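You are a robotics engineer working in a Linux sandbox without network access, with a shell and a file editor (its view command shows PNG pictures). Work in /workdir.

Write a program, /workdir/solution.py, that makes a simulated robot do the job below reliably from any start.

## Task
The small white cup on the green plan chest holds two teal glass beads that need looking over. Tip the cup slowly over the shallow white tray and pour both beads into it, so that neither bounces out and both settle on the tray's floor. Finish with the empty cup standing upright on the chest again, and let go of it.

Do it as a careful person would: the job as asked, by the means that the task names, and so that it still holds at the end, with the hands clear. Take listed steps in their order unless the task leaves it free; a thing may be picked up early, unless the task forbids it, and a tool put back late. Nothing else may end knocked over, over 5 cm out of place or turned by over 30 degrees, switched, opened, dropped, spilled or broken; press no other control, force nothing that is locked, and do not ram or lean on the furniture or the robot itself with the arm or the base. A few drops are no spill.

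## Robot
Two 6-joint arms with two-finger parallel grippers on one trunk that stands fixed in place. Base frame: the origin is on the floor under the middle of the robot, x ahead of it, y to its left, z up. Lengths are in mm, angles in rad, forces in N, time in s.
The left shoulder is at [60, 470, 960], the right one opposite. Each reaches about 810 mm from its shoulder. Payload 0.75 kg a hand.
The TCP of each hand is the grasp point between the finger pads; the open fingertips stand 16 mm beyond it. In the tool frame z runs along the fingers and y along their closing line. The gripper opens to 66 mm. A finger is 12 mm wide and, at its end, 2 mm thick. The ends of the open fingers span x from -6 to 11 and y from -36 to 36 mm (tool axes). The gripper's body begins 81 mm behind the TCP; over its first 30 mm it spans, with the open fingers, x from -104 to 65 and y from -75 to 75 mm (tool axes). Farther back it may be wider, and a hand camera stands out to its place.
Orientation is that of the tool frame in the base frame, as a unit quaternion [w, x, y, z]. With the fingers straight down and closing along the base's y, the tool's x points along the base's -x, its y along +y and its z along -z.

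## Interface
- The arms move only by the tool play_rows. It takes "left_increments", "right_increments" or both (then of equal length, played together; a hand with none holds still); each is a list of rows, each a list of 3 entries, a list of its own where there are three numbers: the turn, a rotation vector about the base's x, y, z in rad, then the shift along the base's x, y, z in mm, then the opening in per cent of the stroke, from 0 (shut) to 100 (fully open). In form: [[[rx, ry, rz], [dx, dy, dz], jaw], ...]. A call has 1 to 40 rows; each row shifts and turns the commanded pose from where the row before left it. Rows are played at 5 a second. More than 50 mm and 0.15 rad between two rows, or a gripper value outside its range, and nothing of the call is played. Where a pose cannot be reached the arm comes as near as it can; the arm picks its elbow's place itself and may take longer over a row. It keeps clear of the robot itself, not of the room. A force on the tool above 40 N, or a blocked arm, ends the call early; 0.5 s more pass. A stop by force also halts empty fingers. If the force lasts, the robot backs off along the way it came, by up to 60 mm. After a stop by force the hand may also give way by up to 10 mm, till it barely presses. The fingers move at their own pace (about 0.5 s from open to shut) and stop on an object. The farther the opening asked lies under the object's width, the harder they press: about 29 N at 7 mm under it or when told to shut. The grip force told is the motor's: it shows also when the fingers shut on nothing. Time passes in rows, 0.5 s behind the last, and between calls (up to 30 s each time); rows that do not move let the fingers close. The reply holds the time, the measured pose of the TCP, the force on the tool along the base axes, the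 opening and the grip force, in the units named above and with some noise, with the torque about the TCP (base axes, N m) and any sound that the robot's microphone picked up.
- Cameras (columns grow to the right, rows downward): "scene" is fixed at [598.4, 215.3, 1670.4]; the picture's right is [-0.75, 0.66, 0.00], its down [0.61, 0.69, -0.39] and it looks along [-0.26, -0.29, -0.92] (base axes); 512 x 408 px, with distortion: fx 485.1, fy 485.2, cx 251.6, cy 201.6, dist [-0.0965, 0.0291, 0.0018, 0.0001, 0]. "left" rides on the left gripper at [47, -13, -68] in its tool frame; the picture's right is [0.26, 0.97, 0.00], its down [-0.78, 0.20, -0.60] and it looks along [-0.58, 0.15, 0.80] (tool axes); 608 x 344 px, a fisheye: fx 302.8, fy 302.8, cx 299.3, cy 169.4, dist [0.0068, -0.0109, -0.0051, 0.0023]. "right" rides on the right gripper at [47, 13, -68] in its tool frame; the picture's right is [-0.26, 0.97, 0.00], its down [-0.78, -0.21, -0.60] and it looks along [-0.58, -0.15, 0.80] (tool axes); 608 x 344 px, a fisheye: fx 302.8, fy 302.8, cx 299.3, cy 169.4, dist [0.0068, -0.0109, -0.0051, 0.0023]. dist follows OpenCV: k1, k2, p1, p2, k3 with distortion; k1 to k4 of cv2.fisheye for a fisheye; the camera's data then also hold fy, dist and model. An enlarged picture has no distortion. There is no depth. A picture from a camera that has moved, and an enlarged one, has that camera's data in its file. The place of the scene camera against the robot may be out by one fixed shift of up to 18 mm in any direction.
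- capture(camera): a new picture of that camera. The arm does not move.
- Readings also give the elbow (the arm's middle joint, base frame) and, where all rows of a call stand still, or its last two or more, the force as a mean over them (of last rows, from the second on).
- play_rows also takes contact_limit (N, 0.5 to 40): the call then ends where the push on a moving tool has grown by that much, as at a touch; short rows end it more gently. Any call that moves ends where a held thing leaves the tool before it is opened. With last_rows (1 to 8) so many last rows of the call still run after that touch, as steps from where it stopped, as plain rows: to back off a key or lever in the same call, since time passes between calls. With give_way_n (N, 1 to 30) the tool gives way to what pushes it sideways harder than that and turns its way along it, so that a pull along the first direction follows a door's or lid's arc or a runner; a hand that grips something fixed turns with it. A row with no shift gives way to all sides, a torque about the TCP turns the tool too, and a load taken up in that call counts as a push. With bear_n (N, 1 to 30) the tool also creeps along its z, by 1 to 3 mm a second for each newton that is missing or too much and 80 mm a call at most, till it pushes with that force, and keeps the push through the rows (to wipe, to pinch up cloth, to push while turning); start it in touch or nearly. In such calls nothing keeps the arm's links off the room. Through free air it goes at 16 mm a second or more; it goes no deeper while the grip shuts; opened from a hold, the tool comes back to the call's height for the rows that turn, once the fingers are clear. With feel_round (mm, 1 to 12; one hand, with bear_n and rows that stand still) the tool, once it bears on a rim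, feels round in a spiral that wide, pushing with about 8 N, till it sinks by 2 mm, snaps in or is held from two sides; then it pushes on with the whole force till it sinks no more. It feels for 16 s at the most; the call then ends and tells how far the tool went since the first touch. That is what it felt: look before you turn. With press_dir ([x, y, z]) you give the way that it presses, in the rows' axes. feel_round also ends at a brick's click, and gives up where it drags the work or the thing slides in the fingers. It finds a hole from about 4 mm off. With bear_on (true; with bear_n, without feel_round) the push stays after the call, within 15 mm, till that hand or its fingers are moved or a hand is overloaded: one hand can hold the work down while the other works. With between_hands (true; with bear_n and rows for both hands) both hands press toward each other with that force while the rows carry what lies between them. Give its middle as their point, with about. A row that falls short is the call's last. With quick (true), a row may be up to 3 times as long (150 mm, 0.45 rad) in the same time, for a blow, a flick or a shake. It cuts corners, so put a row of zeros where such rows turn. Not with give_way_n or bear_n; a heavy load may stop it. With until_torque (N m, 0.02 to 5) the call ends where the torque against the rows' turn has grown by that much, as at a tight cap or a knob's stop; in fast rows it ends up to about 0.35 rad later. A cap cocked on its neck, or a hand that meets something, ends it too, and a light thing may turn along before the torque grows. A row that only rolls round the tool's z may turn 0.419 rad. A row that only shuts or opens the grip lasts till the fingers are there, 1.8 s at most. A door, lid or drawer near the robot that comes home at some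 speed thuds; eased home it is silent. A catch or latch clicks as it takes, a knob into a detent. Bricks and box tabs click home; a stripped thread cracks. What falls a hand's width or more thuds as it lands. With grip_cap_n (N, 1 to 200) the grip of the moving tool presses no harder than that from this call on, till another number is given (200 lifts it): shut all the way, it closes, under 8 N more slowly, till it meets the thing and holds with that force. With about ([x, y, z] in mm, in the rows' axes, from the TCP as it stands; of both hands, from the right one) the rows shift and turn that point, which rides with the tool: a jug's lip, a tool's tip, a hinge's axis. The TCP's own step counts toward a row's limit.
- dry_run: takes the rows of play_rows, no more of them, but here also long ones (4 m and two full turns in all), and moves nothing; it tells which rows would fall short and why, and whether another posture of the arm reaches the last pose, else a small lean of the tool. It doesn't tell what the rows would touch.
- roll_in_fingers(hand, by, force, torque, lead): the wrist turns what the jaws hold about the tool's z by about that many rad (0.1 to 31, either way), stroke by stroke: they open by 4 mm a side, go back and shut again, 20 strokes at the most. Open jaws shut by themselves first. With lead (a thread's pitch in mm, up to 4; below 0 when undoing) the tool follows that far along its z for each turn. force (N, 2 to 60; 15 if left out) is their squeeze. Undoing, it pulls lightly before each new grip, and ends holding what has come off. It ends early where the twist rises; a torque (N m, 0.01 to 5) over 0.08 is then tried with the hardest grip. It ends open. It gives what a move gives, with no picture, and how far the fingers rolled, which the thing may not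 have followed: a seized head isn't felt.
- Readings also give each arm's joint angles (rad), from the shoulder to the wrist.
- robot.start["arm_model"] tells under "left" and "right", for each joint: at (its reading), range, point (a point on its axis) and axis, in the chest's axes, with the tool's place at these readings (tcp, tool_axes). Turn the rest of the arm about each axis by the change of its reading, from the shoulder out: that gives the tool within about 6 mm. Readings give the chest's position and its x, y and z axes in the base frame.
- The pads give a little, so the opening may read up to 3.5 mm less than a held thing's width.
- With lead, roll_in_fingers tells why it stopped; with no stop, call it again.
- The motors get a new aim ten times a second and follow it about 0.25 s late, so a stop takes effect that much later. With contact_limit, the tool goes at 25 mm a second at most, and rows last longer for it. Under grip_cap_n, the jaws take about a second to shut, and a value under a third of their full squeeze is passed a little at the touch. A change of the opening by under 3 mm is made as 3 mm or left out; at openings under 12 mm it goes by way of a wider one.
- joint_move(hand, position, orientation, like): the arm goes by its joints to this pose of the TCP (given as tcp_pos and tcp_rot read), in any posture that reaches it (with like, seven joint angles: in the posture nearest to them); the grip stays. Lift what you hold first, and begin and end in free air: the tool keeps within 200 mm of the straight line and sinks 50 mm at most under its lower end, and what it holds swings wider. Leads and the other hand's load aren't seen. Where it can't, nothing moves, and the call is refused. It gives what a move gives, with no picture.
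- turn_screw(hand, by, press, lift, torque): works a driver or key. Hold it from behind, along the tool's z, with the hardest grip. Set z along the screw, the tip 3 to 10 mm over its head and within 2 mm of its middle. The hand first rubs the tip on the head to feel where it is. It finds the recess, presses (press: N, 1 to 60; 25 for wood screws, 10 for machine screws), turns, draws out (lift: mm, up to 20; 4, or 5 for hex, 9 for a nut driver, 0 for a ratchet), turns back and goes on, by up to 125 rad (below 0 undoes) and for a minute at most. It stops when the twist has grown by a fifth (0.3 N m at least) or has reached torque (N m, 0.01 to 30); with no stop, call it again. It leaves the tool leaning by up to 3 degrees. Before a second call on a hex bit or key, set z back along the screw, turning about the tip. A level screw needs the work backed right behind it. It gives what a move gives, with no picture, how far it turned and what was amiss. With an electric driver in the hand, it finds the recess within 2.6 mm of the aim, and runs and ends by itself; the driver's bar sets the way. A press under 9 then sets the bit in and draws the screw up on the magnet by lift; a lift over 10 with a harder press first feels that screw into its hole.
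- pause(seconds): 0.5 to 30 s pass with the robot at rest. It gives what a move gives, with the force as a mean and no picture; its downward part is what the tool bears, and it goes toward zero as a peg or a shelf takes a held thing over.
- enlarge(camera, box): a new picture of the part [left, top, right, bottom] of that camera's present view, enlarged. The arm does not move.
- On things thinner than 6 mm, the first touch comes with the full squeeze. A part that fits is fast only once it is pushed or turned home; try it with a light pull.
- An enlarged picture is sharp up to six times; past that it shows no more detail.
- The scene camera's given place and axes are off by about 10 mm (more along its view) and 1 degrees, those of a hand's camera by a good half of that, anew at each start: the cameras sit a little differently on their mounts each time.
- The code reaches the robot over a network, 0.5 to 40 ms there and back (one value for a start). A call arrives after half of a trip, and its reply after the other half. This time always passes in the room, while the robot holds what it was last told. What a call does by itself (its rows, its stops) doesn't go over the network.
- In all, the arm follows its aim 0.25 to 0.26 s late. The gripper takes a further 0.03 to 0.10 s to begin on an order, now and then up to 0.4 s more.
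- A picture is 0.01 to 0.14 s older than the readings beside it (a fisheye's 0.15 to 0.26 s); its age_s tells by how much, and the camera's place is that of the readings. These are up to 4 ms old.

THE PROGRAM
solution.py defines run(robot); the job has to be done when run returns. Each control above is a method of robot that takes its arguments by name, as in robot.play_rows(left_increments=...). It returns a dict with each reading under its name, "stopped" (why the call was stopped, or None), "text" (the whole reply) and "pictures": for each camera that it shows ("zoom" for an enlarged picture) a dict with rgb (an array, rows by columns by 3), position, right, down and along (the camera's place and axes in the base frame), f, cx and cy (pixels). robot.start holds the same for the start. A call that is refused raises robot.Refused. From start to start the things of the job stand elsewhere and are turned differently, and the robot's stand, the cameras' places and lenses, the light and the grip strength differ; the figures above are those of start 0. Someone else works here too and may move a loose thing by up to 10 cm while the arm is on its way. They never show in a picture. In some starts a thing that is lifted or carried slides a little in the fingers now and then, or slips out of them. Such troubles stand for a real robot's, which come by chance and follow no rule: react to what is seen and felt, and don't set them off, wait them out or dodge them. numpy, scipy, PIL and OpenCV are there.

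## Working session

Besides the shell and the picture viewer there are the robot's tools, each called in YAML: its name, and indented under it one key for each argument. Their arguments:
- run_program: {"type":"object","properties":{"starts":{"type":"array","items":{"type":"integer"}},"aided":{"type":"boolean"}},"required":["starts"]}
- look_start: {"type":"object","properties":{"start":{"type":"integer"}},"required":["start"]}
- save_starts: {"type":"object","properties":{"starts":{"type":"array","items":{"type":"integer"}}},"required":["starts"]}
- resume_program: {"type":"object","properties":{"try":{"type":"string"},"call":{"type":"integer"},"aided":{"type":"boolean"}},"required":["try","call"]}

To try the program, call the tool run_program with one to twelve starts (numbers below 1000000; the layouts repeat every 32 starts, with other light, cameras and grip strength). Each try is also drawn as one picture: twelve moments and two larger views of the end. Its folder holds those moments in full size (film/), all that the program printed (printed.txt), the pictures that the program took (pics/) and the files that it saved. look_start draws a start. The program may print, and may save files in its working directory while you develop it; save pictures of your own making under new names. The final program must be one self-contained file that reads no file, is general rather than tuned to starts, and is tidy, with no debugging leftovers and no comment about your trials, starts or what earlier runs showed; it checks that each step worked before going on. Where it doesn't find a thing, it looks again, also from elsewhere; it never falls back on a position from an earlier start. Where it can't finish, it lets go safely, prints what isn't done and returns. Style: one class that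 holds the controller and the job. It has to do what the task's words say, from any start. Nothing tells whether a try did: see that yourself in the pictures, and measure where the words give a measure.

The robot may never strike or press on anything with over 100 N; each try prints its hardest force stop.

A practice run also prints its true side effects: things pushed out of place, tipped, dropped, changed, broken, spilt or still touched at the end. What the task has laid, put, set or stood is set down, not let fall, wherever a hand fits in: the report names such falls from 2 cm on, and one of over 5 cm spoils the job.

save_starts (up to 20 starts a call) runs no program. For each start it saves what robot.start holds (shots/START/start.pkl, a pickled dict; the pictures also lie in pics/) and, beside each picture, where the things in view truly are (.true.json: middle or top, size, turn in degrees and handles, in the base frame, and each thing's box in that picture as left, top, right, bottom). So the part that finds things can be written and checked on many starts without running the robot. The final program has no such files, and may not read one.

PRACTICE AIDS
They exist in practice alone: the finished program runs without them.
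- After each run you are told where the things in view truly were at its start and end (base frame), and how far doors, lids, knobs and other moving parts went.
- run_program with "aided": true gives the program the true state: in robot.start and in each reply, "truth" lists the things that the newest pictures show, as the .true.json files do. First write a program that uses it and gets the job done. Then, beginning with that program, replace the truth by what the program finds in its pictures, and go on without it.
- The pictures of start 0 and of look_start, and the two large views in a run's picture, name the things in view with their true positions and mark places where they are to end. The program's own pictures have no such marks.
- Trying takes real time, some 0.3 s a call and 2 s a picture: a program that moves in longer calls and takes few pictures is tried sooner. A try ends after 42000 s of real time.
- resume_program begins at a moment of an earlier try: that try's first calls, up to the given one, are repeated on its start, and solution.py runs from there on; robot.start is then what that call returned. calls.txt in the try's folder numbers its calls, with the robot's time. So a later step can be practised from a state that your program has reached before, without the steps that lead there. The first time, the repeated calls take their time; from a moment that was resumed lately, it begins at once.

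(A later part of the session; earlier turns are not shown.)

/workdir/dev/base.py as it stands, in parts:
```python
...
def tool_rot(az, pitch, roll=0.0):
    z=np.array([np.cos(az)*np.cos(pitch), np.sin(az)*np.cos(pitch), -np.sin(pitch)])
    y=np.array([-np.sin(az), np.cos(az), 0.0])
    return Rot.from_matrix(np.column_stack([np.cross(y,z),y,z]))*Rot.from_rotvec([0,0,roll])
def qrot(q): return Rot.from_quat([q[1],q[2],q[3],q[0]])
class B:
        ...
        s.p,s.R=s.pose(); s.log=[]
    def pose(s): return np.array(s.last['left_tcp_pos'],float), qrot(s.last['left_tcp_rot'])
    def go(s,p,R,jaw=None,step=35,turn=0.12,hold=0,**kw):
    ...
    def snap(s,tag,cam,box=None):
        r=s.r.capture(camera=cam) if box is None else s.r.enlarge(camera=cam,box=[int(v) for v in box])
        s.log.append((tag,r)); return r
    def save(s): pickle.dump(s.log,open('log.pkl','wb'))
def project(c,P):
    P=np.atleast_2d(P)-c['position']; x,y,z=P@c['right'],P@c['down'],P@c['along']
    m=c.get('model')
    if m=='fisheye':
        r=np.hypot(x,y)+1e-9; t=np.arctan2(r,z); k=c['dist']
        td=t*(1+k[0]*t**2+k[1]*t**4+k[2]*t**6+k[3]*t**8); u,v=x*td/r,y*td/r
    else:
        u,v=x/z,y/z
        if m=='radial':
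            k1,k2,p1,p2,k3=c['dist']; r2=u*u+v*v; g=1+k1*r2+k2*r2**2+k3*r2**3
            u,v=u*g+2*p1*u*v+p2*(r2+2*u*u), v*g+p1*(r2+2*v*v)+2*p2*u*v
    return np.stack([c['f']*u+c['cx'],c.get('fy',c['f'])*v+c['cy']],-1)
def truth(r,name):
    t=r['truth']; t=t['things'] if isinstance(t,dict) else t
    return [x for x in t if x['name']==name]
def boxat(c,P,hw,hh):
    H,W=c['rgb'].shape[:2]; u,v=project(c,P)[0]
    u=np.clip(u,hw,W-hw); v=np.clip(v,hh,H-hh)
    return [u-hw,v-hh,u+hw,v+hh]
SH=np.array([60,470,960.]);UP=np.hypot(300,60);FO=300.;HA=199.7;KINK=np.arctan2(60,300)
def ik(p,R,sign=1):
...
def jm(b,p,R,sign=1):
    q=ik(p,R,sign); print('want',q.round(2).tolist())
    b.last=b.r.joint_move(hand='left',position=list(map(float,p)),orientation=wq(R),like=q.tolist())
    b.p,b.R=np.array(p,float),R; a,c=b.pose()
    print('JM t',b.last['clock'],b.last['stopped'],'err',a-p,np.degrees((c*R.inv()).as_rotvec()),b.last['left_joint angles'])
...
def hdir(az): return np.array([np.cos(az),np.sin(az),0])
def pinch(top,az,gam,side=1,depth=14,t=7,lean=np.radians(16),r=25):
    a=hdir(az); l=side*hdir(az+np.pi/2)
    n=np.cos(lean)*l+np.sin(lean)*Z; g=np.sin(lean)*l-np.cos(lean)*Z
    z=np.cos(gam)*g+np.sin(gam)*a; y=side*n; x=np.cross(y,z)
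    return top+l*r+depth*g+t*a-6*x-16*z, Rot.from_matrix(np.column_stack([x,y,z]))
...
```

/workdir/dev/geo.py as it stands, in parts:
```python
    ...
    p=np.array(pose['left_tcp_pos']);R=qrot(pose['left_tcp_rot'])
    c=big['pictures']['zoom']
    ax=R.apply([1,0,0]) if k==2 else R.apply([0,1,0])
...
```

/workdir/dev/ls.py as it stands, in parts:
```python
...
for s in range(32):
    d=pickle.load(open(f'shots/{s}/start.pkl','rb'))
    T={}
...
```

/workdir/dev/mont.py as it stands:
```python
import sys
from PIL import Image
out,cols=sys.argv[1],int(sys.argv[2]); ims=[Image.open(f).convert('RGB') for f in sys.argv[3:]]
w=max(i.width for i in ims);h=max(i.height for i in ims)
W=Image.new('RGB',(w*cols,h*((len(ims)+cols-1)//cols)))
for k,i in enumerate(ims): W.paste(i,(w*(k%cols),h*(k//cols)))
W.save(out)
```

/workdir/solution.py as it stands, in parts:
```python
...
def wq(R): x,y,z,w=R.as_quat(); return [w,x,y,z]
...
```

```bash
cd /workdir; head -24 runs/008_start25/printed.txt | cut -c1-190; cd runs/008_start25/pics; ls *left.png *zoom.png | head -14 | tr '\n' ' '; python3 /workdir/dev/mont.py /workdir/dev/m.png 3 $(ls *left.png | sed -n 2,7p); python3 /workdir/dev/mont.py /workdir/dev/m2.png 3 $(ls *zoom.png | sed -n 2,4p)
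```

```text
t 2.5 cmd [598.4 153.7 991.5] err [-5.   1.4 -4.5] rot err [-0.1  1.2 -0.5] F [-13.7, 10.0, -1.0] w 66.0 0.1 q [0.646, 0.508, 0.0, 1.292, -0.579, 0.693, 0.454]
pre [('glazed', [629.0, 106.0, 808.0], 0), ('develo', [488.0, 10.0, 801.0], 0), ('barrel', [636.0, 112.0, 787.0], 0), ('barrel', [623.0, 100.0, 787.0], 0)]
t 3.7 cmd [638.4 128.7 901.5] err [-5.8  3.  -4.7] rot err [ 0.1  1.3 -0.7] F [-16.8, 12.2, 1.8] w 66.0 0.0 q [0.637, 0.771, 0.0, 1.131, -0.651, 0.606, 0.536]
t 4.9 cmd [638.4 128.7 871.5] err [-2.7  1.4  1.3] rot err [-0.5  0.5 -0.6] F [3.8, -2.6, 5.6] w 33.0 0.1 q [0.637, 0.813, 0.0, 1.143, -0.719, 0.552, 0.618]
t 5.7 cmd [641.1 127.3 870.2] err [-4.   3.8 -3.2] rot err [-0.6  1.  -0.9] F [-15.9, 13.0, 3.2] w 33.0 0.0 q [0.637, 0.829, 0.0, 1.136, -0.738, 0.553, 0.639]
t 6.4 cmd [642.3 124.9 874.7] err [-3.   4.  -4.3] rot err [-0.1  0.9 -1. ] F [-16.4, 15.0, 2.4] w 33.0 0.1 q [0.641, 0.836, 0.0, 1.114, -0.745, 0.569, 0.635]
t 7.2 cmd [641.4 124.7 875.8] err [-2.3  3.5 -5.5] rot err [-0.1  0.9 -0.8] F [-9.4, 7.3, 1.0] w 33.0 0.1 q [0.642, 0.836, 0.0, 1.114, -0.744, 0.569, 0.642]
t 8.5 cmd [641.4 124.7 845.8] err [-1.5  3.2  2.4] rot err [-0.5  0.2 -0.5] F [2.8, -2.8, 6.2] w 33.0 0.0 q [0.642, 0.873, 0.0, 1.129, -0.826, 0.525, 0.74]
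t 9.3 cmd [639.9 125.6 839.1] err [-0.1  1.4  8.7] rot err [-1.1 -0.5 -0.4] F [1.1, -3.1, 10.8] w 32.3 0.1 q [0.642, 0.873, 0.0, 1.129, -0.82, 0.52, 0.733]
t 10.0 cmd [638.5 127.3 832.8] err [ 1.3 -0.7 14.9] rot err [-1.7 -1.1 -0.6] F [9.3, -9.0, 10.1] w 32.3 0.0 q [0.641, 0.873, 0.0, 1.129, -0.815, 0.517, 0.728]
t 10.7 cmd [637.1 129.4 826.6] err [ 2.7 -2.8 21. ] rot err [-2.3 -1.8 -0.7] F [3.5, -3.9, 12.6] w 32.3 0.1 q [0.641, 0.873, 0.0, 1.131, -0.815, 0.515, 0.726]
down [('glazed', [629.0, 105.0, 808.0], 1), ('develo', [488.0, 10.0, 801.0], 0), ('barrel', [636.0, 112.0, 788.0], 1), ('barrel', [623.0, 99.0, 787.0], 1)]
t 12.5 cmd [637.1 129.4 826.6] err [-0.3 -1.8 11.4] rot err [-1.2 -0.9 -0.9] F [-1.0, 0.3, 8.4] w 0.0 24.6 q [0.644, 0.885, 0.0, 1.131, -0.81, 0.524, 0.714]
shut [('glazed', [629.0, 106.0, 808.0], 1), ('develo', [488.0, 10.0, 801.0], 0), ('barrel', [636.0, 113.0, 788.0], 1), ('barrel', [623.0, 100.0, 787.0], 1)]
t 14.1 cmd [637.1 129.4 851.6] err [ -5.5   0.7 -15.1] rot err [ 0.3  1.1 -1.1] F [-1.9, 0.2, -0.1] w 0.0 24.7 q [0.646, 0.878, 0.0, 1.131, -0.752, 0.56, 0.644]
lift [('glazed', [626.0, 108.0, 810.0], 6), ('develo', [488.0, 10.0, 801.0], 0), ('barrel', [635.0, 113.0, 790.0], 6), ('barrel', [622.0, 101.0, 789.0], 6)]
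t 15.9 cmd [637.1 129.4 906.6] err [ -6.3   3.9 -33.2] rot err [ 1.5  2.6 -0.8] F [-1.6, 0.2, -8.8] w 0.0 25.0 q [0.642, 0.824, 0.0, 1.091, -0.635, 0.658, 0.503]
t 19.3 cmd [470.3  27.7 915. ] err [ -1.    3.7 -20.3] rot err [ 1.4  1.8 -0.3] F [11.5, -15.3, -5.7] w 0.0 24.1 q [0.939, 0.557, 0.0, 1.555, -0.976, 0.447, 0.922]
TILT 1.0 []
t 21.6 cmd [470.3  27.7 915. ] err [-1.1  0.9  0. ] rot err [-0.   1.1 -0.9] F [3.9, -4.7, 4.2] w 0.0 24.6 q [1.0, 0.555, 0.0, 1.665, -1.738, 0.569, 1.388]
TILT 22.0 []
t 24.8 cmd [470.3  27.7 910. ] err [-1.4 -0.7  1.9] rot err [ 0.2  1.3 -1. ] F [2.1, -3.7, 5.6] w 0.0 24.5 q [0.993, 0.616, 0.0, 1.777, -2.334, 0.77, 1.4]
TILT 52.0 []
t 27.7 cmd [470.3  27.7 900. ] err [-2.  -0.2  2.8] rot err [ 0.8  1.8 -0.5] F [1.1, -3.7, 4.7] w 0.0 25.0 q [0.963, 0.698, 0.0, 1.815, -2.615, 0.976, 1.098]
000_left.png 002_left.png 003_zoom.png 005_left.png 011_left.png 017_left.png 018_zoom.png 020_left.png 021_zoom.png 023_left.png 024_zoom.png 034_zoom.png 036_zoom.png 039_zoom.png 
```

View /workdir/dev/m.png

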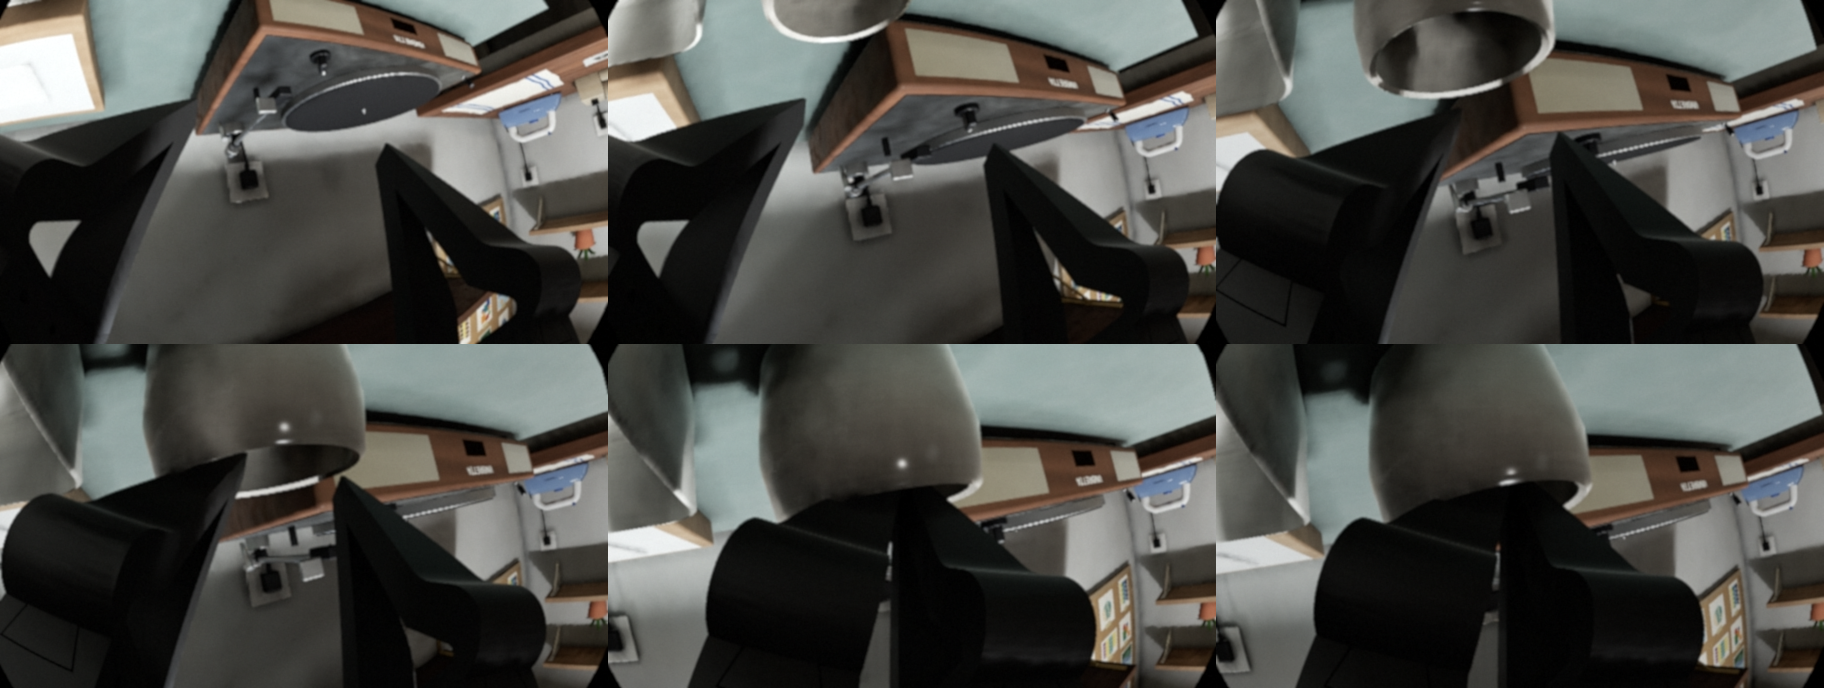

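View /workdir/dev/m2.png

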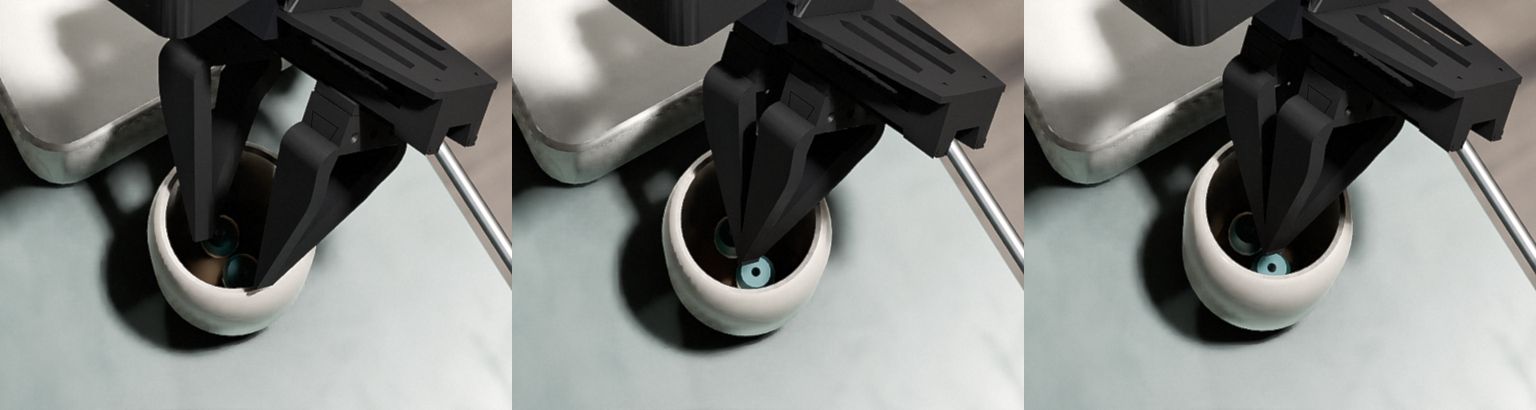

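```bash
cd /workdir; cat > dev/t.py <<'E'
import sys; sys.path.insert(0,'dev'); from base import *
import re
out=[]
for s in range(32):
    d=pickle.load(open(f'shots/{s}/start.pkl','rb')); c=d['pictures']['left']
    R=qrot(d['left_tcp_rot']); 
    if s<8: print(s,R.inv().apply(c['position']-d['left_tcp_pos']),R.inv().apply(c['along']).round(3).tolist(),c['f'],c['cx'],c['cy'],c['dist'].tolist(),c['rgb'].shape)
    if s<16:
        im=c['rgb'][60:200,160:440].copy(); im=cv2.resize(im,None,fx=1.6,fy=1.6); out.append(im)
cv2.imwrite('dev/m.png',np.vstack([np.hstack(out[i:i+4]) for i in range(0,16,4)])[...,::-1])
# joint lags
pat=re.compile(r't (\S+) cmd \[(.*?)\] err \[(.*?)\] rot err \[(.*?)\] .* q \[(.*)\]')
def fk(q):
    A=Rot.from_euler('ZY',[-q[0],q[1]+KINK]); Bm=Rot.from_euler('ZY',[-q[0],q[1]+q[3]]); R=Bm*Rot.from_euler('ZYZ',[-q[4],q[5],-q[6]])
    return SH+A.apply([0,0,UP])+Bm.apply([0,0,FO])+R.apply([0,0,HA]),R
prev=None
for l in open('runs/008_start25/printed.txt'):
    m=pat.match(l)
    if not m: continue
    f=lambda s:np.array(s.replace(',',' ').split(),float)
    p,e,r,q=[f(m.group(i)) for i in (2,3,4,5)]
    pm,Rm=fk(q); Rc=Rot.from_rotvec(np.radians(r)).inv()*Rm; qc=ik(p,Rc)
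    k=[0,1,3,4,5,6]
    if prev is not None: print(m.group(1),'fk',pm-p-e,'moved',((q-prev)*1000)[k].round(),'lag',((qc-q)*1000)[k].round())
    prev=q
E
python3 dev/t.py
```

```text
0 [ 47.7 -12.7 -67.1] [-0.577, 0.152, 0.802] 302.8 299.3 169.4 [0.0068, -0.0109, -0.0051, 0.0023] (344, 608, 3)
1 [ 47.4 -12.9 -66.8] [-0.576, 0.155, 0.803] 302.8 299.3 169.4 [0.0068, -0.0109, -0.0051, 0.0023] (344, 608, 3)
2 [ 48.  -12.3 -67.2] [-0.578, 0.153, 0.802] 302.8 299.3 169.4 [0.0068, -0.0109, -0.0051, 0.0023] (344, 608, 3)
3 [ 47.3 -12.2 -67.2] [-0.575, 0.155, 0.803] 302.8 299.3 169.4 [0.0068, -0.0109, -0.0051, 0.0023] (344, 608, 3)
4 [ 47.8 -12.1 -66.9] [-0.578, 0.153, 0.802] 302.8 299.3 169.4 [0.0068, -0.0109, -0.0051, 0.0023] (344, 608, 3)
5 [ 47.6 -12.3 -67. ] [-0.577, 0.153, 0.802] 302.8 299.3 169.4 [0.0068, -0.0109, -0.0051, 0.0023] (344, 608, 3)
6 [ 47.3 -13.1 -67.3] [-0.576, 0.153, 0.803] 302.8 299.3 169.4 [0.0068, -0.0109, -0.0051, 0.0023] (344, 608, 3)
7 [ 47.5 -12.9 -67.4] [-0.578, 0.152, 0.802] 302.8 299.3 169.4 [0.0068, -0.0109, -0.0051, 0.0023] (344, 608, 3)
3.7 fk [0.2 0.2 0.1] moved [  -9.  263. -161.  -72.  -87.   82.] lag [  5.  16. -35. -28.  12.  27.]
4.9 fk [ 0.  -0.3  0.2] moved [  0.  42.  12. -68. -54.  82.] lag [  4.  16. -23. -23.  15.  20.]
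5.7 fk [ 0.1 -0.4 -0.7] moved [  0.  16.  -7. -19.   1.  21.] lag [  9.  18. -40. -27.  31.  22.]
6.4 fk [ 0.1 -0.2 -0.6] moved [  4.   7. -22.  -7.  16.  -4.] lag [  9.  13. -35. -22.  27.  25.]
7.2 fk [-0.1 -0.1 -0.6] moved [1. 0. 0. 1. 0. 7.] lag [  8.   8. -28. -20.  24.  21.]
8.5 fk [ 0.4  0.1 -0.7] moved [  0.  37.  15. -82. -44.  98.] lag [  8.  18. -28.  -8.  22.   7.]
9.3 fk [ 0.3 -0.2 -0.3] moved [ 0.  0.  0.  6. -5. -7.] lag [  6.  25. -25.   0.  24.  -5.]
10.0 fk [ 0.5  0.1 -0.4] moved [-1.  0.  0.  5. -3. -5.] lag [  7.  32. -24.   2.  32.  -7.]
10.7 fk [ 0.1  0.  -0.9] moved [ 0.  0.  2.  0. -2. -2.] lag [  5.  40. -25.  12.  39. -20.]
12.5 fk [ 0.3 -0.4 -0.3] moved [  3.  12.   0.   5.   9. -12.] lag [  2.  27. -23.   4.  29.  -4.]
14.1 fk [-0.  -0.3 -0.3] moved [  2.  -7.   0.  58.  36. -70.] lag [  1.  -8. -30.  -2.  29.   3.]
15.9 fk [ 0.3  0.2 -0.7] moved [  -4.  -54.  -40.  117.   98. -141.] lag [  4. -32. -35.  -9.  23.  11.]
19.3 fk [ 0.4 -0.2 -0.5] moved [ 297. -267.  464. -341. -211.  419.] lag [  8. -29.  -5. -29.  12.  29.]
21.6 fk [ 0.4 -0.2 -0.5] moved [  61.   -2.  110. -762.  122.  466.] lag [  8.  10.  -8. -11.  30.  14.]
24.8 fk [-0.1 -0.1 -1.1] moved [  -7.   61.  112. -596.  201.   12.] lag [ 4. 15. -7.  6. 36. -3.]
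27.7 fk [ 0.7  0.2 -0.6] moved [ -30.   82.   38. -281.  206. -302.] lag [  1.  27. -12.  -5.  48.   5.]
29.6 fk [-0.2 -0.5  0.1] moved [   0.   25.    0.   -5.   19. -334.] lag [  2.  28. -19.  -2.  45.   0.]
31.4 fk [ 0.7  0.1 -0. ] moved [   2.   15.   -3.   18.    9. -268.] lag [  1.  27. -21. -21.  44.  13.]
33.2 fk [ 0.3 -0.1  0. ] moved [   2.   14.   -6.   -2.   12. -259.] lag [ -1.  28. -19. -23.  44.  14.]
35.0 fk [0.7 0.1 0.3] moved [   0.   18.   -5.    2.   14. -258.] lag [ -2.  24. -19. -29.  38.  18.]
36.8 fk [ 0.1 -0.6  0.3] moved [   5.    3.   -3.    8.    7. -267.] lag [ -8.  20. -15. -40.  30.  25.]
38.7 fk [-0.  -0.5  0.1] moved [   2.    5.   -4.    7.    5. -353.] lag [-10.  15. -10. -50.  25.  28.]
39.8 fk [ 0.5 -0.1 -0.2] moved [-16.  28.   0. -96.  94.  58.] lag [-10.  17. -13. -35.  27.  20.]
41.0 fk [ 0.1 -0.3 -0.4] moved [-21.  28.  -2. -96.  91.  54.] lag [-15.  22. -19. -44.  32.  20.]
45.2 fk [ 0.6 -0.1 -0.1] moved [  28.  -85.   14.  182. -232.  738.] lag [ -0. -12.  -6. -24.  36.  27.]
51.6 fk [ 0.4 -0.  -0.3] moved [  26. -115.  -14.  260. -229. 1177.] lag [  6. -14. -20.  13.  34.   4.]
54.9 fk [ 0.4 -0.3  0.3] moved [  11.  -48. -111.  579. -190.   14.] lag [  6. -20. -25.  13.  25.  -1.]
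58.3 fk [ 0.6  0.1 -0.1] moved [-365.  161. -580. 1144.   59. -913.] lag [  4.  15. -28. -23.  19.  24.]
59.6 fk [ 0.1  0.2 -1.3] moved [   0.   79.   46. -121.  -99.  152.] lag [  4.  19. -21. -26.  16.  24.]
61.2 fk [ 0.2 -0.4  0. ] moved [  0.  33.   7. -50. -30.  57.] lag [  4.  19. -19. -27.  15.  26.]
62.8 fk [ 0.3  0.5 -1.1] moved [-2. -2.  0. -7. -2.  7.] lag [  6.  21. -21. -16.  18.  16.]
64.5 fk [ 0.4  0.  -1. ] moved [  -1.  -40.  -30.  141.   95. -165.] lag [  7. -29. -32. -21.  23.  18.]
```

View /workdir/dev/m.png

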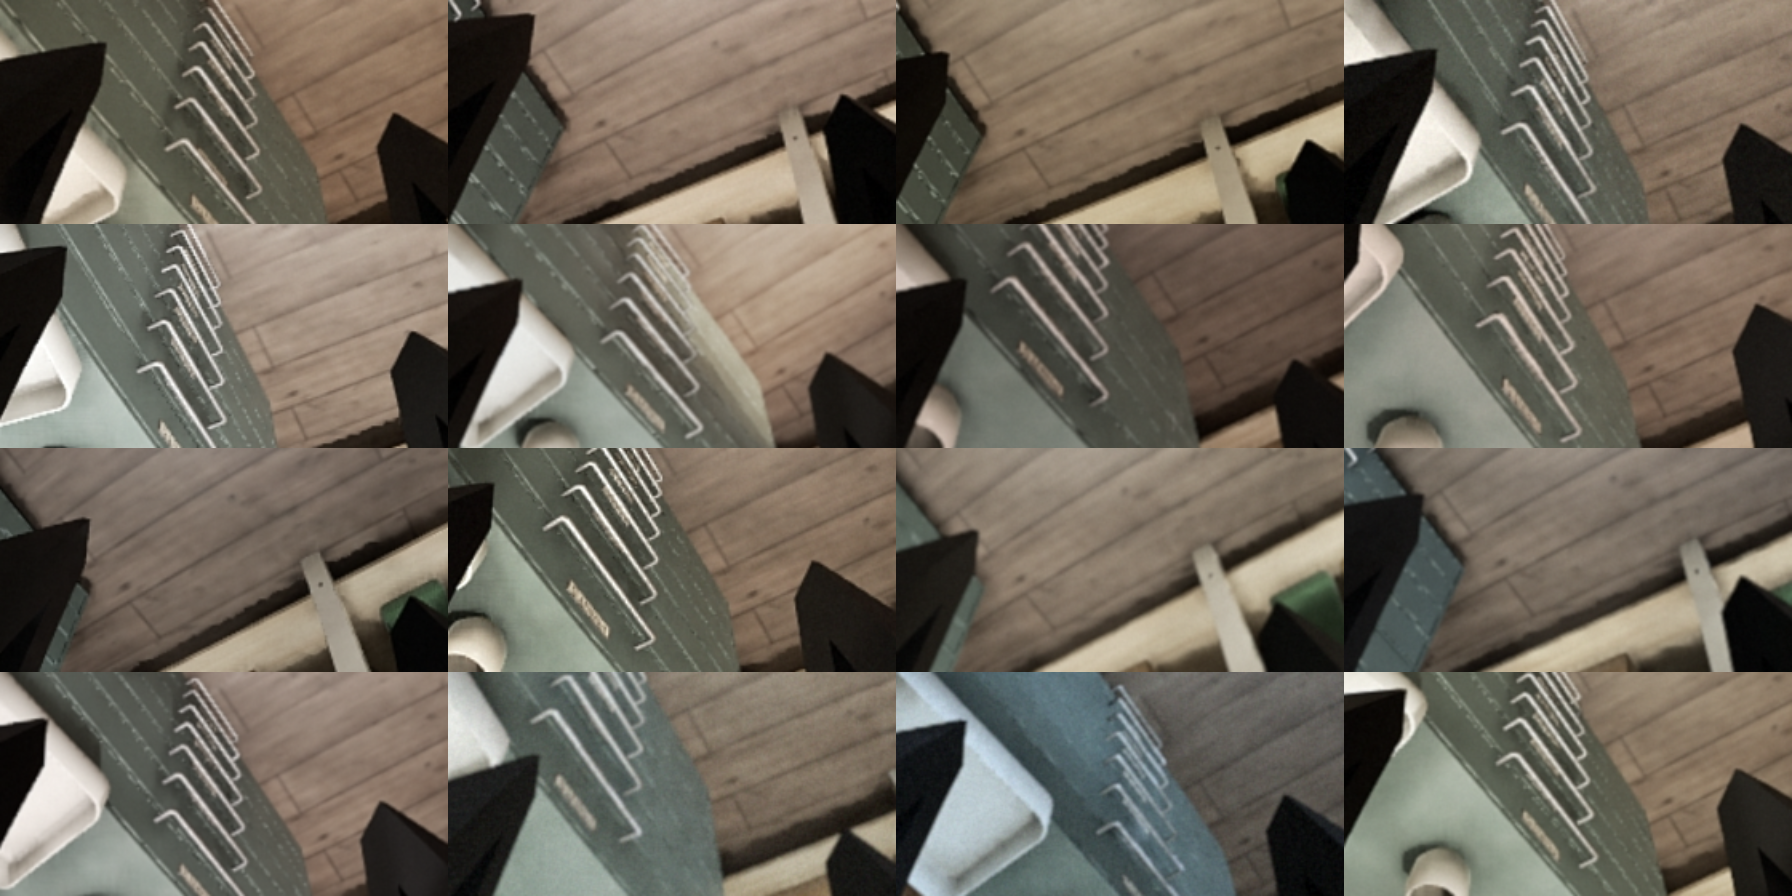

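```bash
cd /workdir; cat >> dev/base.py <<'E'
def fk(q):
    A=Rot.from_euler('ZY',[-q[0],q[1]+KINK]); Bm=Rot.from_euler('ZY',[-q[0],q[1]+q[3]]); R=Bm*Rot.from_euler('ZYZ',[-q[4],q[5],-q[6]])
    return SH+A.apply([0,0,UP])+Bm.apply([0,0,FO])+R.apply([0,0,HA]),R
CAM=np.array([47.5,-12.7,-67.2]); ALONG=np.array([-.577,.153,.802])
E
cat dev/base.py > solution.py; cat >> solution.py <<'E'
import io,contextlib
def run(robot):
    buf=io.StringIO()
    with contextlib.redirect_stdout(buf): work(robot)
    open('out.txt','w').write(buf.getvalue())
def work(robot):
    b=B(robot)
    sc=robot.start['pictures']['scene']; b.log.append(('start',robot.start))
    cup=np.array(truth(robot.start,'glazed cup')[0]['centre'])+[0,0,32]
    tray=np.array(truth(robot.start,'developing tray')[0]['centre'])
    def size(c,P,r): return min(c['f']*r/np.linalg.norm(P-c['position']),c['rgb'].shape[0]/2-1)
    def zoom(tag,c,name,P,r):
        h=size(c,P,r); b.log.append(('pose',b.last)); return b.snap(tag,name,boxat(c,P,h,h))
    def look(tag):
        b.log.append(('pose',b.last)); return b.snap(tag,'left')['pictures']['left']
    def mark(tag): b.log.append(('lag',(tag,ik(b.p,b.R),np.array(b.last['left_joint angles']))))
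    zoom('scup',sc,'scene',cup-[0,0,25],80); zoom('stray',sc,'scene',tray,185)
    az=np.arctan2(cup[1]-470,cup[0]-60)
    R=tool_rot(az,np.radians(85)); mid=(cup*2+tray)/3
    cam=mid-R.apply([-.3,.1,.95])*340
    jm(b,cam-R.apply(CAM),R); mark('survey')
    b.go(b.p,b.R,hold=1); c=look('survey')
    r=zoom('svcup',c,'left',cup-[0,0,25],80)
    t=truth(r,'glazed cup')
    if t: cup=np.array(t[0]['centre'])+[0,0,32]
    p,R=pinch(cup,az+np.radians(5),np.radians(45))
    z=R.apply([0,0,1])
    b.go(p-z*70+[0,0,40],R); mark('A'); c=look('A')
    t=truth(b.log[-1][1],'glazed cup')
    if t: cup=np.array(t[0]['centre'])+[0,0,32]
    p,R=pinch(cup,az+np.radians(5),np.radians(45))
    b.go(p-z*25+[0,0,28],R,jaw=55); mark('B'); c=look('B'); zoom('Bz',c,'left',cup-[0,0,10],55)
    b.go(p-z*25+[0,0,80],R); q0=ik(b.p,b.R); mark('up')
    for sgn in (1,.7,.4,0,-.5,-1,-.7,-.4,0,.5,1):
        b.go(*fk(q0+sgn*np.array([.025,.05,0,-.04,.04,.04,.04]))); mark('j')
    T=np.r_[tray[:2],915]+25*hdir(np.radians(135))
    for a,pi,ro,z in ((-25,40,20,925),(-20,25,40,915),(-25,10,70,910),(-30,0,100,900),(-30,0,150,890),(-30,0,200,890)):
        T[2]=z; b.go(T,tool_rot(np.radians(a),np.radians(pi),np.radians(ro))); mark('pour%d'%ro)
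        if ro in (20,150,200): look('P%d'%ro)
    b.save()
E
```

```text
(no output)
```

run_program:
  starts: [32,33,36,43,46,51,59,63]
  aided: true

```text
start 32: the program crashed; ended at 0 s after 2 calls; force stops 0; side effects: none; picture: runs/009_start32/film.png
truly, at the start (base frame, mm): glazed cup middle [629.0, 35.0, 808.0], turned 45.0 degrees; developing tray middle [503.0, -88.0, 801.0], turned -134.0 degrees; barrel bead middle [636.0, 42.0, 787.0], turned 45.0 degrees; barrel bead middle [623.0, 29.0, 787.0], turned 45.0 degrees; light box power switch middle [439.0, -283.0, 789.0], turned to -0.0 degrees (shut 0.0, open 50.0)
truly, at the end (base frame, mm): glazed cup middle [629.0, 35.0, 808.0], turned 45.0 degrees; developing tray middle [503.0, -88.0, 801.0], turned -134.0 degrees; barrel bead middle [636.0, 42.0, 787.0], turned 45.0 degrees; barrel bead middle [623.0, 29.0, 787.0], turned 45.0 degrees; light box power switch middle [439.0, -283.0, 789.0], turned to -0.0 degrees (shut 0.0, open 50.0)
truly, parts that move: light box power switch turns from 0 (shut) to 50 (open) degrees: -0 at the start, -0 to -0 on the way, -0 at the end
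Traceback (most recent call last):
  File "solution.py", line 90, in run
    with contextlib.redirect_stdout(buf): work(robot)
                                          ~~~~^^^^^^^
  File "solution.py", line 107, in work
    jm(b,cam-R.apply(CAM),R); mark('survey')
    ~~^^^^^^^^^^^^^^^^^^^^^^
  File "solution.py", line 62, in jm
    q=ik(p,R,sign); print('want',q.round(2).tolist())
                                 ^^^^^^^
AttributeError: 'NoneType' object has no attribute 'round'

start 33: the program crashed; ended at 0 s after 2 calls; force stops 0; side effects: none; picture: runs/009_start33/film.png
truly, at the start (base frame, mm): glazed cup middle [629.0, 106.0, 808.0], turned 45.0 degrees; developing tray middle [491.0, -5.0, 801.0], turned -127.0 degrees; barrel bead middle [636.0, 112.0, 787.0], turned 45.0 degrees; barrel bead middle [623.0, 100.0, 787.0], turned 45.0 degrees; light box power switch middle [439.0, -213.0, 789.0], turned to -0.0 degrees (shut 0.0, open 50.0)
truly, at the end (base frame, mm): glazed cup middle [629.0, 106.0, 808.0], turned 45.0 degrees; developing tray middle [491.0, -5.0, 801.0], turned -127.0 degrees; barrel bead middle [636.0, 112.0, 787.0], turned 45.0 degrees; barrel bead middle [623.0, 100.0, 787.0], turned 45.0 degrees; light box power switch middle [439.0, -213.0, 789.0], turned to -0.0 degrees (shut 0.0, open 50.0)
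truly, parts that move: light box power switch turns from 0 (shut) to 50 (open) degrees: -0 at the start, -0 to -0 on the way, -0 at the end
Traceback (most recent call last):
  File "solution.py", line 90, in run
    with contextlib.redirect_stdout(buf): work(robot)
                                          ~~~~^^^^^^^
  File "solution.py", line 107, in work
    jm(b,cam-R.apply(CAM),R); mark('survey')
    ~~^^^^^^^^^^^^^^^^^^^^^^
  File "solution.py", line 62, in jm
    q=ik(p,R,sign); print('want',q.round(2).tolist())
                                 ^^^^^^^
AttributeError: 'NoneType' object has no attribute 'round'

start 36: the program crashed; ended at 0 s after 2 calls; force stops 0; side effects: none; picture: runs/009_start36/film.png
truly, at the start (base frame, mm): glazed cup middle [665.0, 141.0, 808.0], turned 45.0 degrees; developing tray middle [499.0, 1.0, 801.0], turned 36.0 degrees; barrel bead middle [658.0, 135.0, 787.0], turned 45.0 degrees; light box power switch middle [474.0, -177.0, 789.0], turned to -0.0 degrees (shut 0.0, open 50.0)
truly, at the end (base frame, mm): glazed cup middle [665.0, 141.0, 808.0], turned 45.0 degrees; developing tray middle [499.0, 1.0, 801.0], turned 36.0 degrees; barrel bead middle [658.0, 135.0, 787.0], turned 45.0 degrees; light box power switch middle [474.0, -177.0, 789.0], turned to -0.0 degrees (shut 0.0, open 50.0)
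truly, parts that move: light box power switch turns from 0 (shut) to 50 (open) degrees: -0 at the start, -0 to -0 on the way, -0 at the end
Traceback (most recent call last):
  File "solution.py", line 90, in run
    with contextlib.redirect_stdout(buf): work(robot)
                                          ~~~~^^^^^^^
  File "solution.py", line 107, in work
    jm(b,cam-R.apply(CAM),R); mark('survey')
    ~~^^^^^^^^^^^^^^^^^^^^^^
  File "solution.py", line 62, in jm
    q=ik(p,R,sign); print('want',q.round(2).tolist())
                                 ^^^^^^^
AttributeError: 'NoneType' object has no attribute 'round'

start 43: the program crashed; ended at 0 s after 2 calls; force stops 0; side effects: none; picture: runs/009_start43/film.png
truly, at the start (base frame, mm): glazed cup middle [629.0, 106.0, 808.0], turned 45.0 degrees; developing tray middle [474.0, -31.0, 801.0], turned -135.0 degrees; barrel bead middle [636.0, 112.0, 787.0], turned 45.0 degrees; barrel bead middle [623.0, 100.0, 787.0], turned 45.0 degrees; light box power switch middle [439.0, -213.0, 789.0], turned to -0.0 degrees (shut 0.0, open 50.0)
truly, at the end (base frame, mm): glazed cup middle [629.0, 106.0, 808.0], turned 45.0 degrees; developing tray middle [474.0, -31.0, 801.0], turned -135.0 degrees; barrel bead middle [636.0, 112.0, 787.0], turned 45.0 degrees; barrel bead middle [623.0, 100.0, 787.0], turned 45.0 degrees; light box power switch middle [439.0, -213.0, 789.0], turned to -0.0 degrees (shut 0.0, open 50.0)
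truly, parts that move: light box power switch turns from 0 (shut) to 50 (open) degrees: -0 at the start, -0 to -0 on the way, -0 at the end
Traceback (most recent call last):
  File "solution.py", line 90, in run
    with contextlib.redirect_stdout(buf): work(robot)
                                          ~~~~^^^^^^^
  File "solution.py", line 107, in work
    jm(b,cam-R.apply(CAM),R); mark('survey')
    ~~^^^^^^^^^^^^^^^^^^^^^^
  File "solution.py", line 62, in jm
    q=ik(p,R,sign); print('want',q.round(2).tolist())
                                 ^^^^^^^
AttributeError: 'NoneType' object has no attribute 'round'

start 46: the program crashed; ended at 0 s after 2 calls; force stops 0; side effects: none; picture: runs/009_start46/film.png
truly, at the start (base frame, mm): glazed cup middle [629.0, 106.0, 808.0], turned 45.0 degrees; developing tray middle [450.0, -39.0, 801.0], turned -131.0 degrees; barrel bead middle [636.0, 112.0, 787.0], turned 45.0 degrees; barrel bead middle [623.0, 100.0, 787.0], turned 45.0 degrees; light box power switch middle [439.0, -213.0, 789.0], turned to -0.0 degrees (shut 0.0, open 50.0); tracing sheet middle [608.0, -226.0, 812.0], turned 45.0 degrees
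truly, at the end (base frame, mm): glazed cup middle [629.0, 106.0, 808.0], turned 45.0 degrees; developing tray middle [450.0, -39.0, 801.0], turned -131.0 degrees; barrel bead middle [636.0, 112.0, 787.0], turned 45.0 degrees; barrel bead middle [623.0, 100.0, 787.0], turned 45.0 degrees; light box power switch middle [439.0, -213.0, 789.0], turned to -0.0 degrees (shut 0.0, open 50.0); tracing sheet middle [608.0, -226.0, 812.0], turned 45.0 degrees
truly, parts that move: light box power switch turns from 0 (shut) to 50 (open) degrees: -0 at the start, -0 to -0 on the way, -0 at the end
Traceback (most recent call last):
  File "solution.py", line 90, in run
    with contextlib.redirect_stdout(buf): work(robot)
                                          ~~~~^^^^^^^
  File "solution.py", line 107, in work
    jm(b,cam-R.apply(CAM),R); mark('survey')
    ~~^^^^^^^^^^^^^^^^^^^^^^
  File "solution.py", line 62, in jm
    q=ik(p,R,sign); print('want',q.round(2).tolist())
                                 ^^^^^^^
AttributeError: 'NoneType' object has no attribute 'round'

start 51: the program crashed; ended at 0 s after 2 calls; force stops 0; side effects: none; picture: runs/009_start51/film.png
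truly, at the start (base frame, mm): glazed cup middle [629.0, 106.0, 808.0], turned 45.0 degrees; developing tray middle [467.0, -36.0, 801.0], turned 40.0 degrees; light box power switch middle [439.0, -213.0, 789.0], turned to -0.0 degrees (shut 0.0, open 50.0)
truly, at the end (base frame, mm): glazed cup middle [629.0, 106.0, 808.0], turned 45.0 degrees; developing tray middle [467.0, -36.0, 801.0], turned 40.0 degrees; light box power switch middle [439.0, -213.0, 789.0], turned to -0.0 degrees (shut 0.0, open 50.0)
truly, parts that move: light box power switch turns from 0 (shut) to 50 (open) degrees: -0 at the start, -0 to -0 on the way, -0 at the end
Traceback (most recent call last):
  File "solution.py", line 90, in run
    with contextlib.redirect_stdout(buf): work(robot)
                                          ~~~~^^^^^^^
  File "solution.py", line 107, in work
    jm(b,cam-R.apply(CAM),R); mark('survey')
    ~~^^^^^^^^^^^^^^^^^^^^^^
  File "solution.py", line 62, in jm
    q=ik(p,R,sign); print('want',q.round(2).tolist())
                                 ^^^^^^^
AttributeError: 'NoneType' object has no attribute 'round'

start 59: the program crashed; ended at 0 s after 2 calls; force stops 0; side effects: none; picture: runs/009_start59/film.png
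truly, at the start (base frame, mm): glazed cup middle [629.0, 106.0, 808.0], turned 45.0 degrees; developing tray middle [445.0, -56.0, 801.0], turned -143.0 degrees; barrel bead middle [636.0, 112.0, 787.0], turned 45.0 degrees; barrel bead middle [623.0, 100.0, 787.0], turned 45.0 degrees; light box power switch middle [439.0, -213.0, 789.0], turned to -0.0 degrees (shut 0.0, open 50.0)
truly, at the end (base frame, mm): glazed cup middle [629.0, 106.0, 808.0], turned 45.0 degrees; developing tray middle [445.0, -56.0, 801.0], turned -143.0 degrees; barrel bead middle [636.0, 112.0, 787.0], turned 45.0 degrees; barrel bead middle [623.0, 100.0, 787.0], turned 45.0 degrees; light box power switch middle [439.0, -213.0, 789.0], turned to -0.0 degrees (shut 0.0, open 50.0)
truly, parts that move: light box power switch turns from 0 (shut) to 50 (open) degrees: -0 at the start, -0 to -0 on the way, -0 at the end
Traceback (most recent call last):
  File "solution.py", line 90, in run
    with contextlib.redirect_stdout(buf): work(robot)
                                          ~~~~^^^^^^^
  File "solution.py", line 107, in work
    jm(b,cam-R.apply(CAM),R); mark('survey')
    ~~^^^^^^^^^^^^^^^^^^^^^^
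  File "solution.py", line 62, in jm
    q=ik(p,R,sign); print('want',q.round(2).tolist())
                                 ^^^^^^^
AttributeError: 'NoneType' object has no attribute 'round'

start 63: the program crashed; ended at 0 s after 2 calls; force stops 0; side effects: none; picture: runs/009_start63/film.png
truly, at the start (base frame, mm): glazed cup middle [629.0, 106.0, 808.0], turned 45.0 degrees; developing tray middle [477.0, -19.0, 801.0], turned 52.0 degrees; barrel bead middle [623.0, 100.0, 787.0], turned 45.0 degrees; light box power switch middle [439.0, -213.0, 789.0], turned to -0.0 degrees (shut 0.0, open 50.0)
truly, at the end (base frame, mm): glazed cup middle [629.0, 106.0, 808.0], turned 45.0 degrees; developing tray middle [477.0, -19.0, 801.0], turned 52.0 degrees; barrel bead middle [623.0, 100.0, 787.0], turned 45.0 degrees; light box power switch middle [439.0, -213.0, 789.0], turned to -0.0 degrees (shut 0.0, open 50.0)
truly, parts that move: light box power switch turns from 0 (shut) to 50 (open) degrees: -0 at the start, -0 to -0 on the way, -0 at the end
Traceback (most recent call last):
  File "solution.py", line 90, in run
    with contextlib.redirect_stdout(buf): work(robot)
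                                          ~~~~^^^^^^^
  File "solution.py", line 107, in work
    jm(b,cam-R.apply(CAM),R); mark('survey')
    ~~^^^^^^^^^^^^^^^^^^^^^^
  File "solution.py", line 62, in jm
    q=ik(p,R,sign); print('want',q.round(2).tolist())
                                 ^^^^^^^
AttributeError: 'NoneType' object has no attribute 'round'
```

```bash
cd /workdir; python3 - <<'E'
s=open('solution.py').read()
s=s.replace("""    R=tool_rot(az,np.radians(85)); mid=(cup*2+tray)/3
    cam=mid-R.apply([-.3,.1,.95])*340
    jm(b,cam-R.apply(CAM),R); mark('survey')""","""    R=tool_rot(az-.15,np.radians(80))
    jm(b,cup-hdir(az-.05)*170+[0,0,150],R); mark('survey')""")
open('solution.py','w').write(s)
E
cat > dev/mock.py <<'E'
import sys,pickle,json,runpy,os,numpy as np
from scipy.spatial.transform import Rotation as Rot
sys.path.insert(0,'/workdir/dev'); import base
class M:
    class Refused(Exception): pass
    def __init__(s,n):
        s.start=pickle.load(open(f'/workdir/shots/{n}/start.pkl','rb')); s.start['truth']=json.load(open(f'/workdir/shots/{n}/pics/000_scene.true.json'))['things']
        s.p=np.array(s.start['left_tcp_pos']); s.R=base.qrot(s.start['left_tcp_rot']); s.qs=[]
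    def rep(s):
        r=dict(s.start); q=base.ik(s.p,s.R); s.qs.append(q); r.update({'left_tcp_pos':s.p.tolist(),'left_tcp_rot':base.wq(s.R),'left_joint angles':q.round(3).tolist()}); return r
    def play_rows(s,left_increments=None,**k):
        for w,d,j in left_increments or []: s.p=s.p+d; s.R=Rot.from_rotvec(w)*s.R; s.rep()
        return s.rep()
    def joint_move(s,hand,position,orientation,like=None):
        if hand=='left': s.p=np.array(position); s.R=base.qrot(orientation)
        return s.rep()
    def capture(s,camera): return s.rep()
    def enlarge(s,camera,box): r=s.rep(); r['pictures']=dict(zoom=r['pictures'][camera]); return r
    def pause(s,**k): return s.rep()
os.chdir('/tmp')
for n in sys.argv[1:]:
    m=M(int(n)); runpy.run_path('/workdir/solution.py')['run'](m); q=np.degrees(m.qs); print(n,'min',q.min(0),'max',q.max(0))
E
python3 dev/mock.py 0 1 4 22
```

```text
0 min [  35.9   12.4    0.    47.5 -138.1   34.   -50.5] max [62.2 54.6  0.  76.3  1.8 98.6 59.9]
1 min [ -48.     2.4    0.    66.1 -148.7   27.5  -48. ] max [58.7 44.5  0.  99.6  1.8 94.7 78.8]
4 min [  26.9    5.5    0.    60.8 -150.2   27.9  -37.1] max [57.4 44.7  0.  99.7  1.8 96.2 79.7]
22 min [  30.9    8.2    0.    66.1 -137.6   27.5  -44.1] max [ 68.   45.3   0.   97.8   1.8 101.   73.9]
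```

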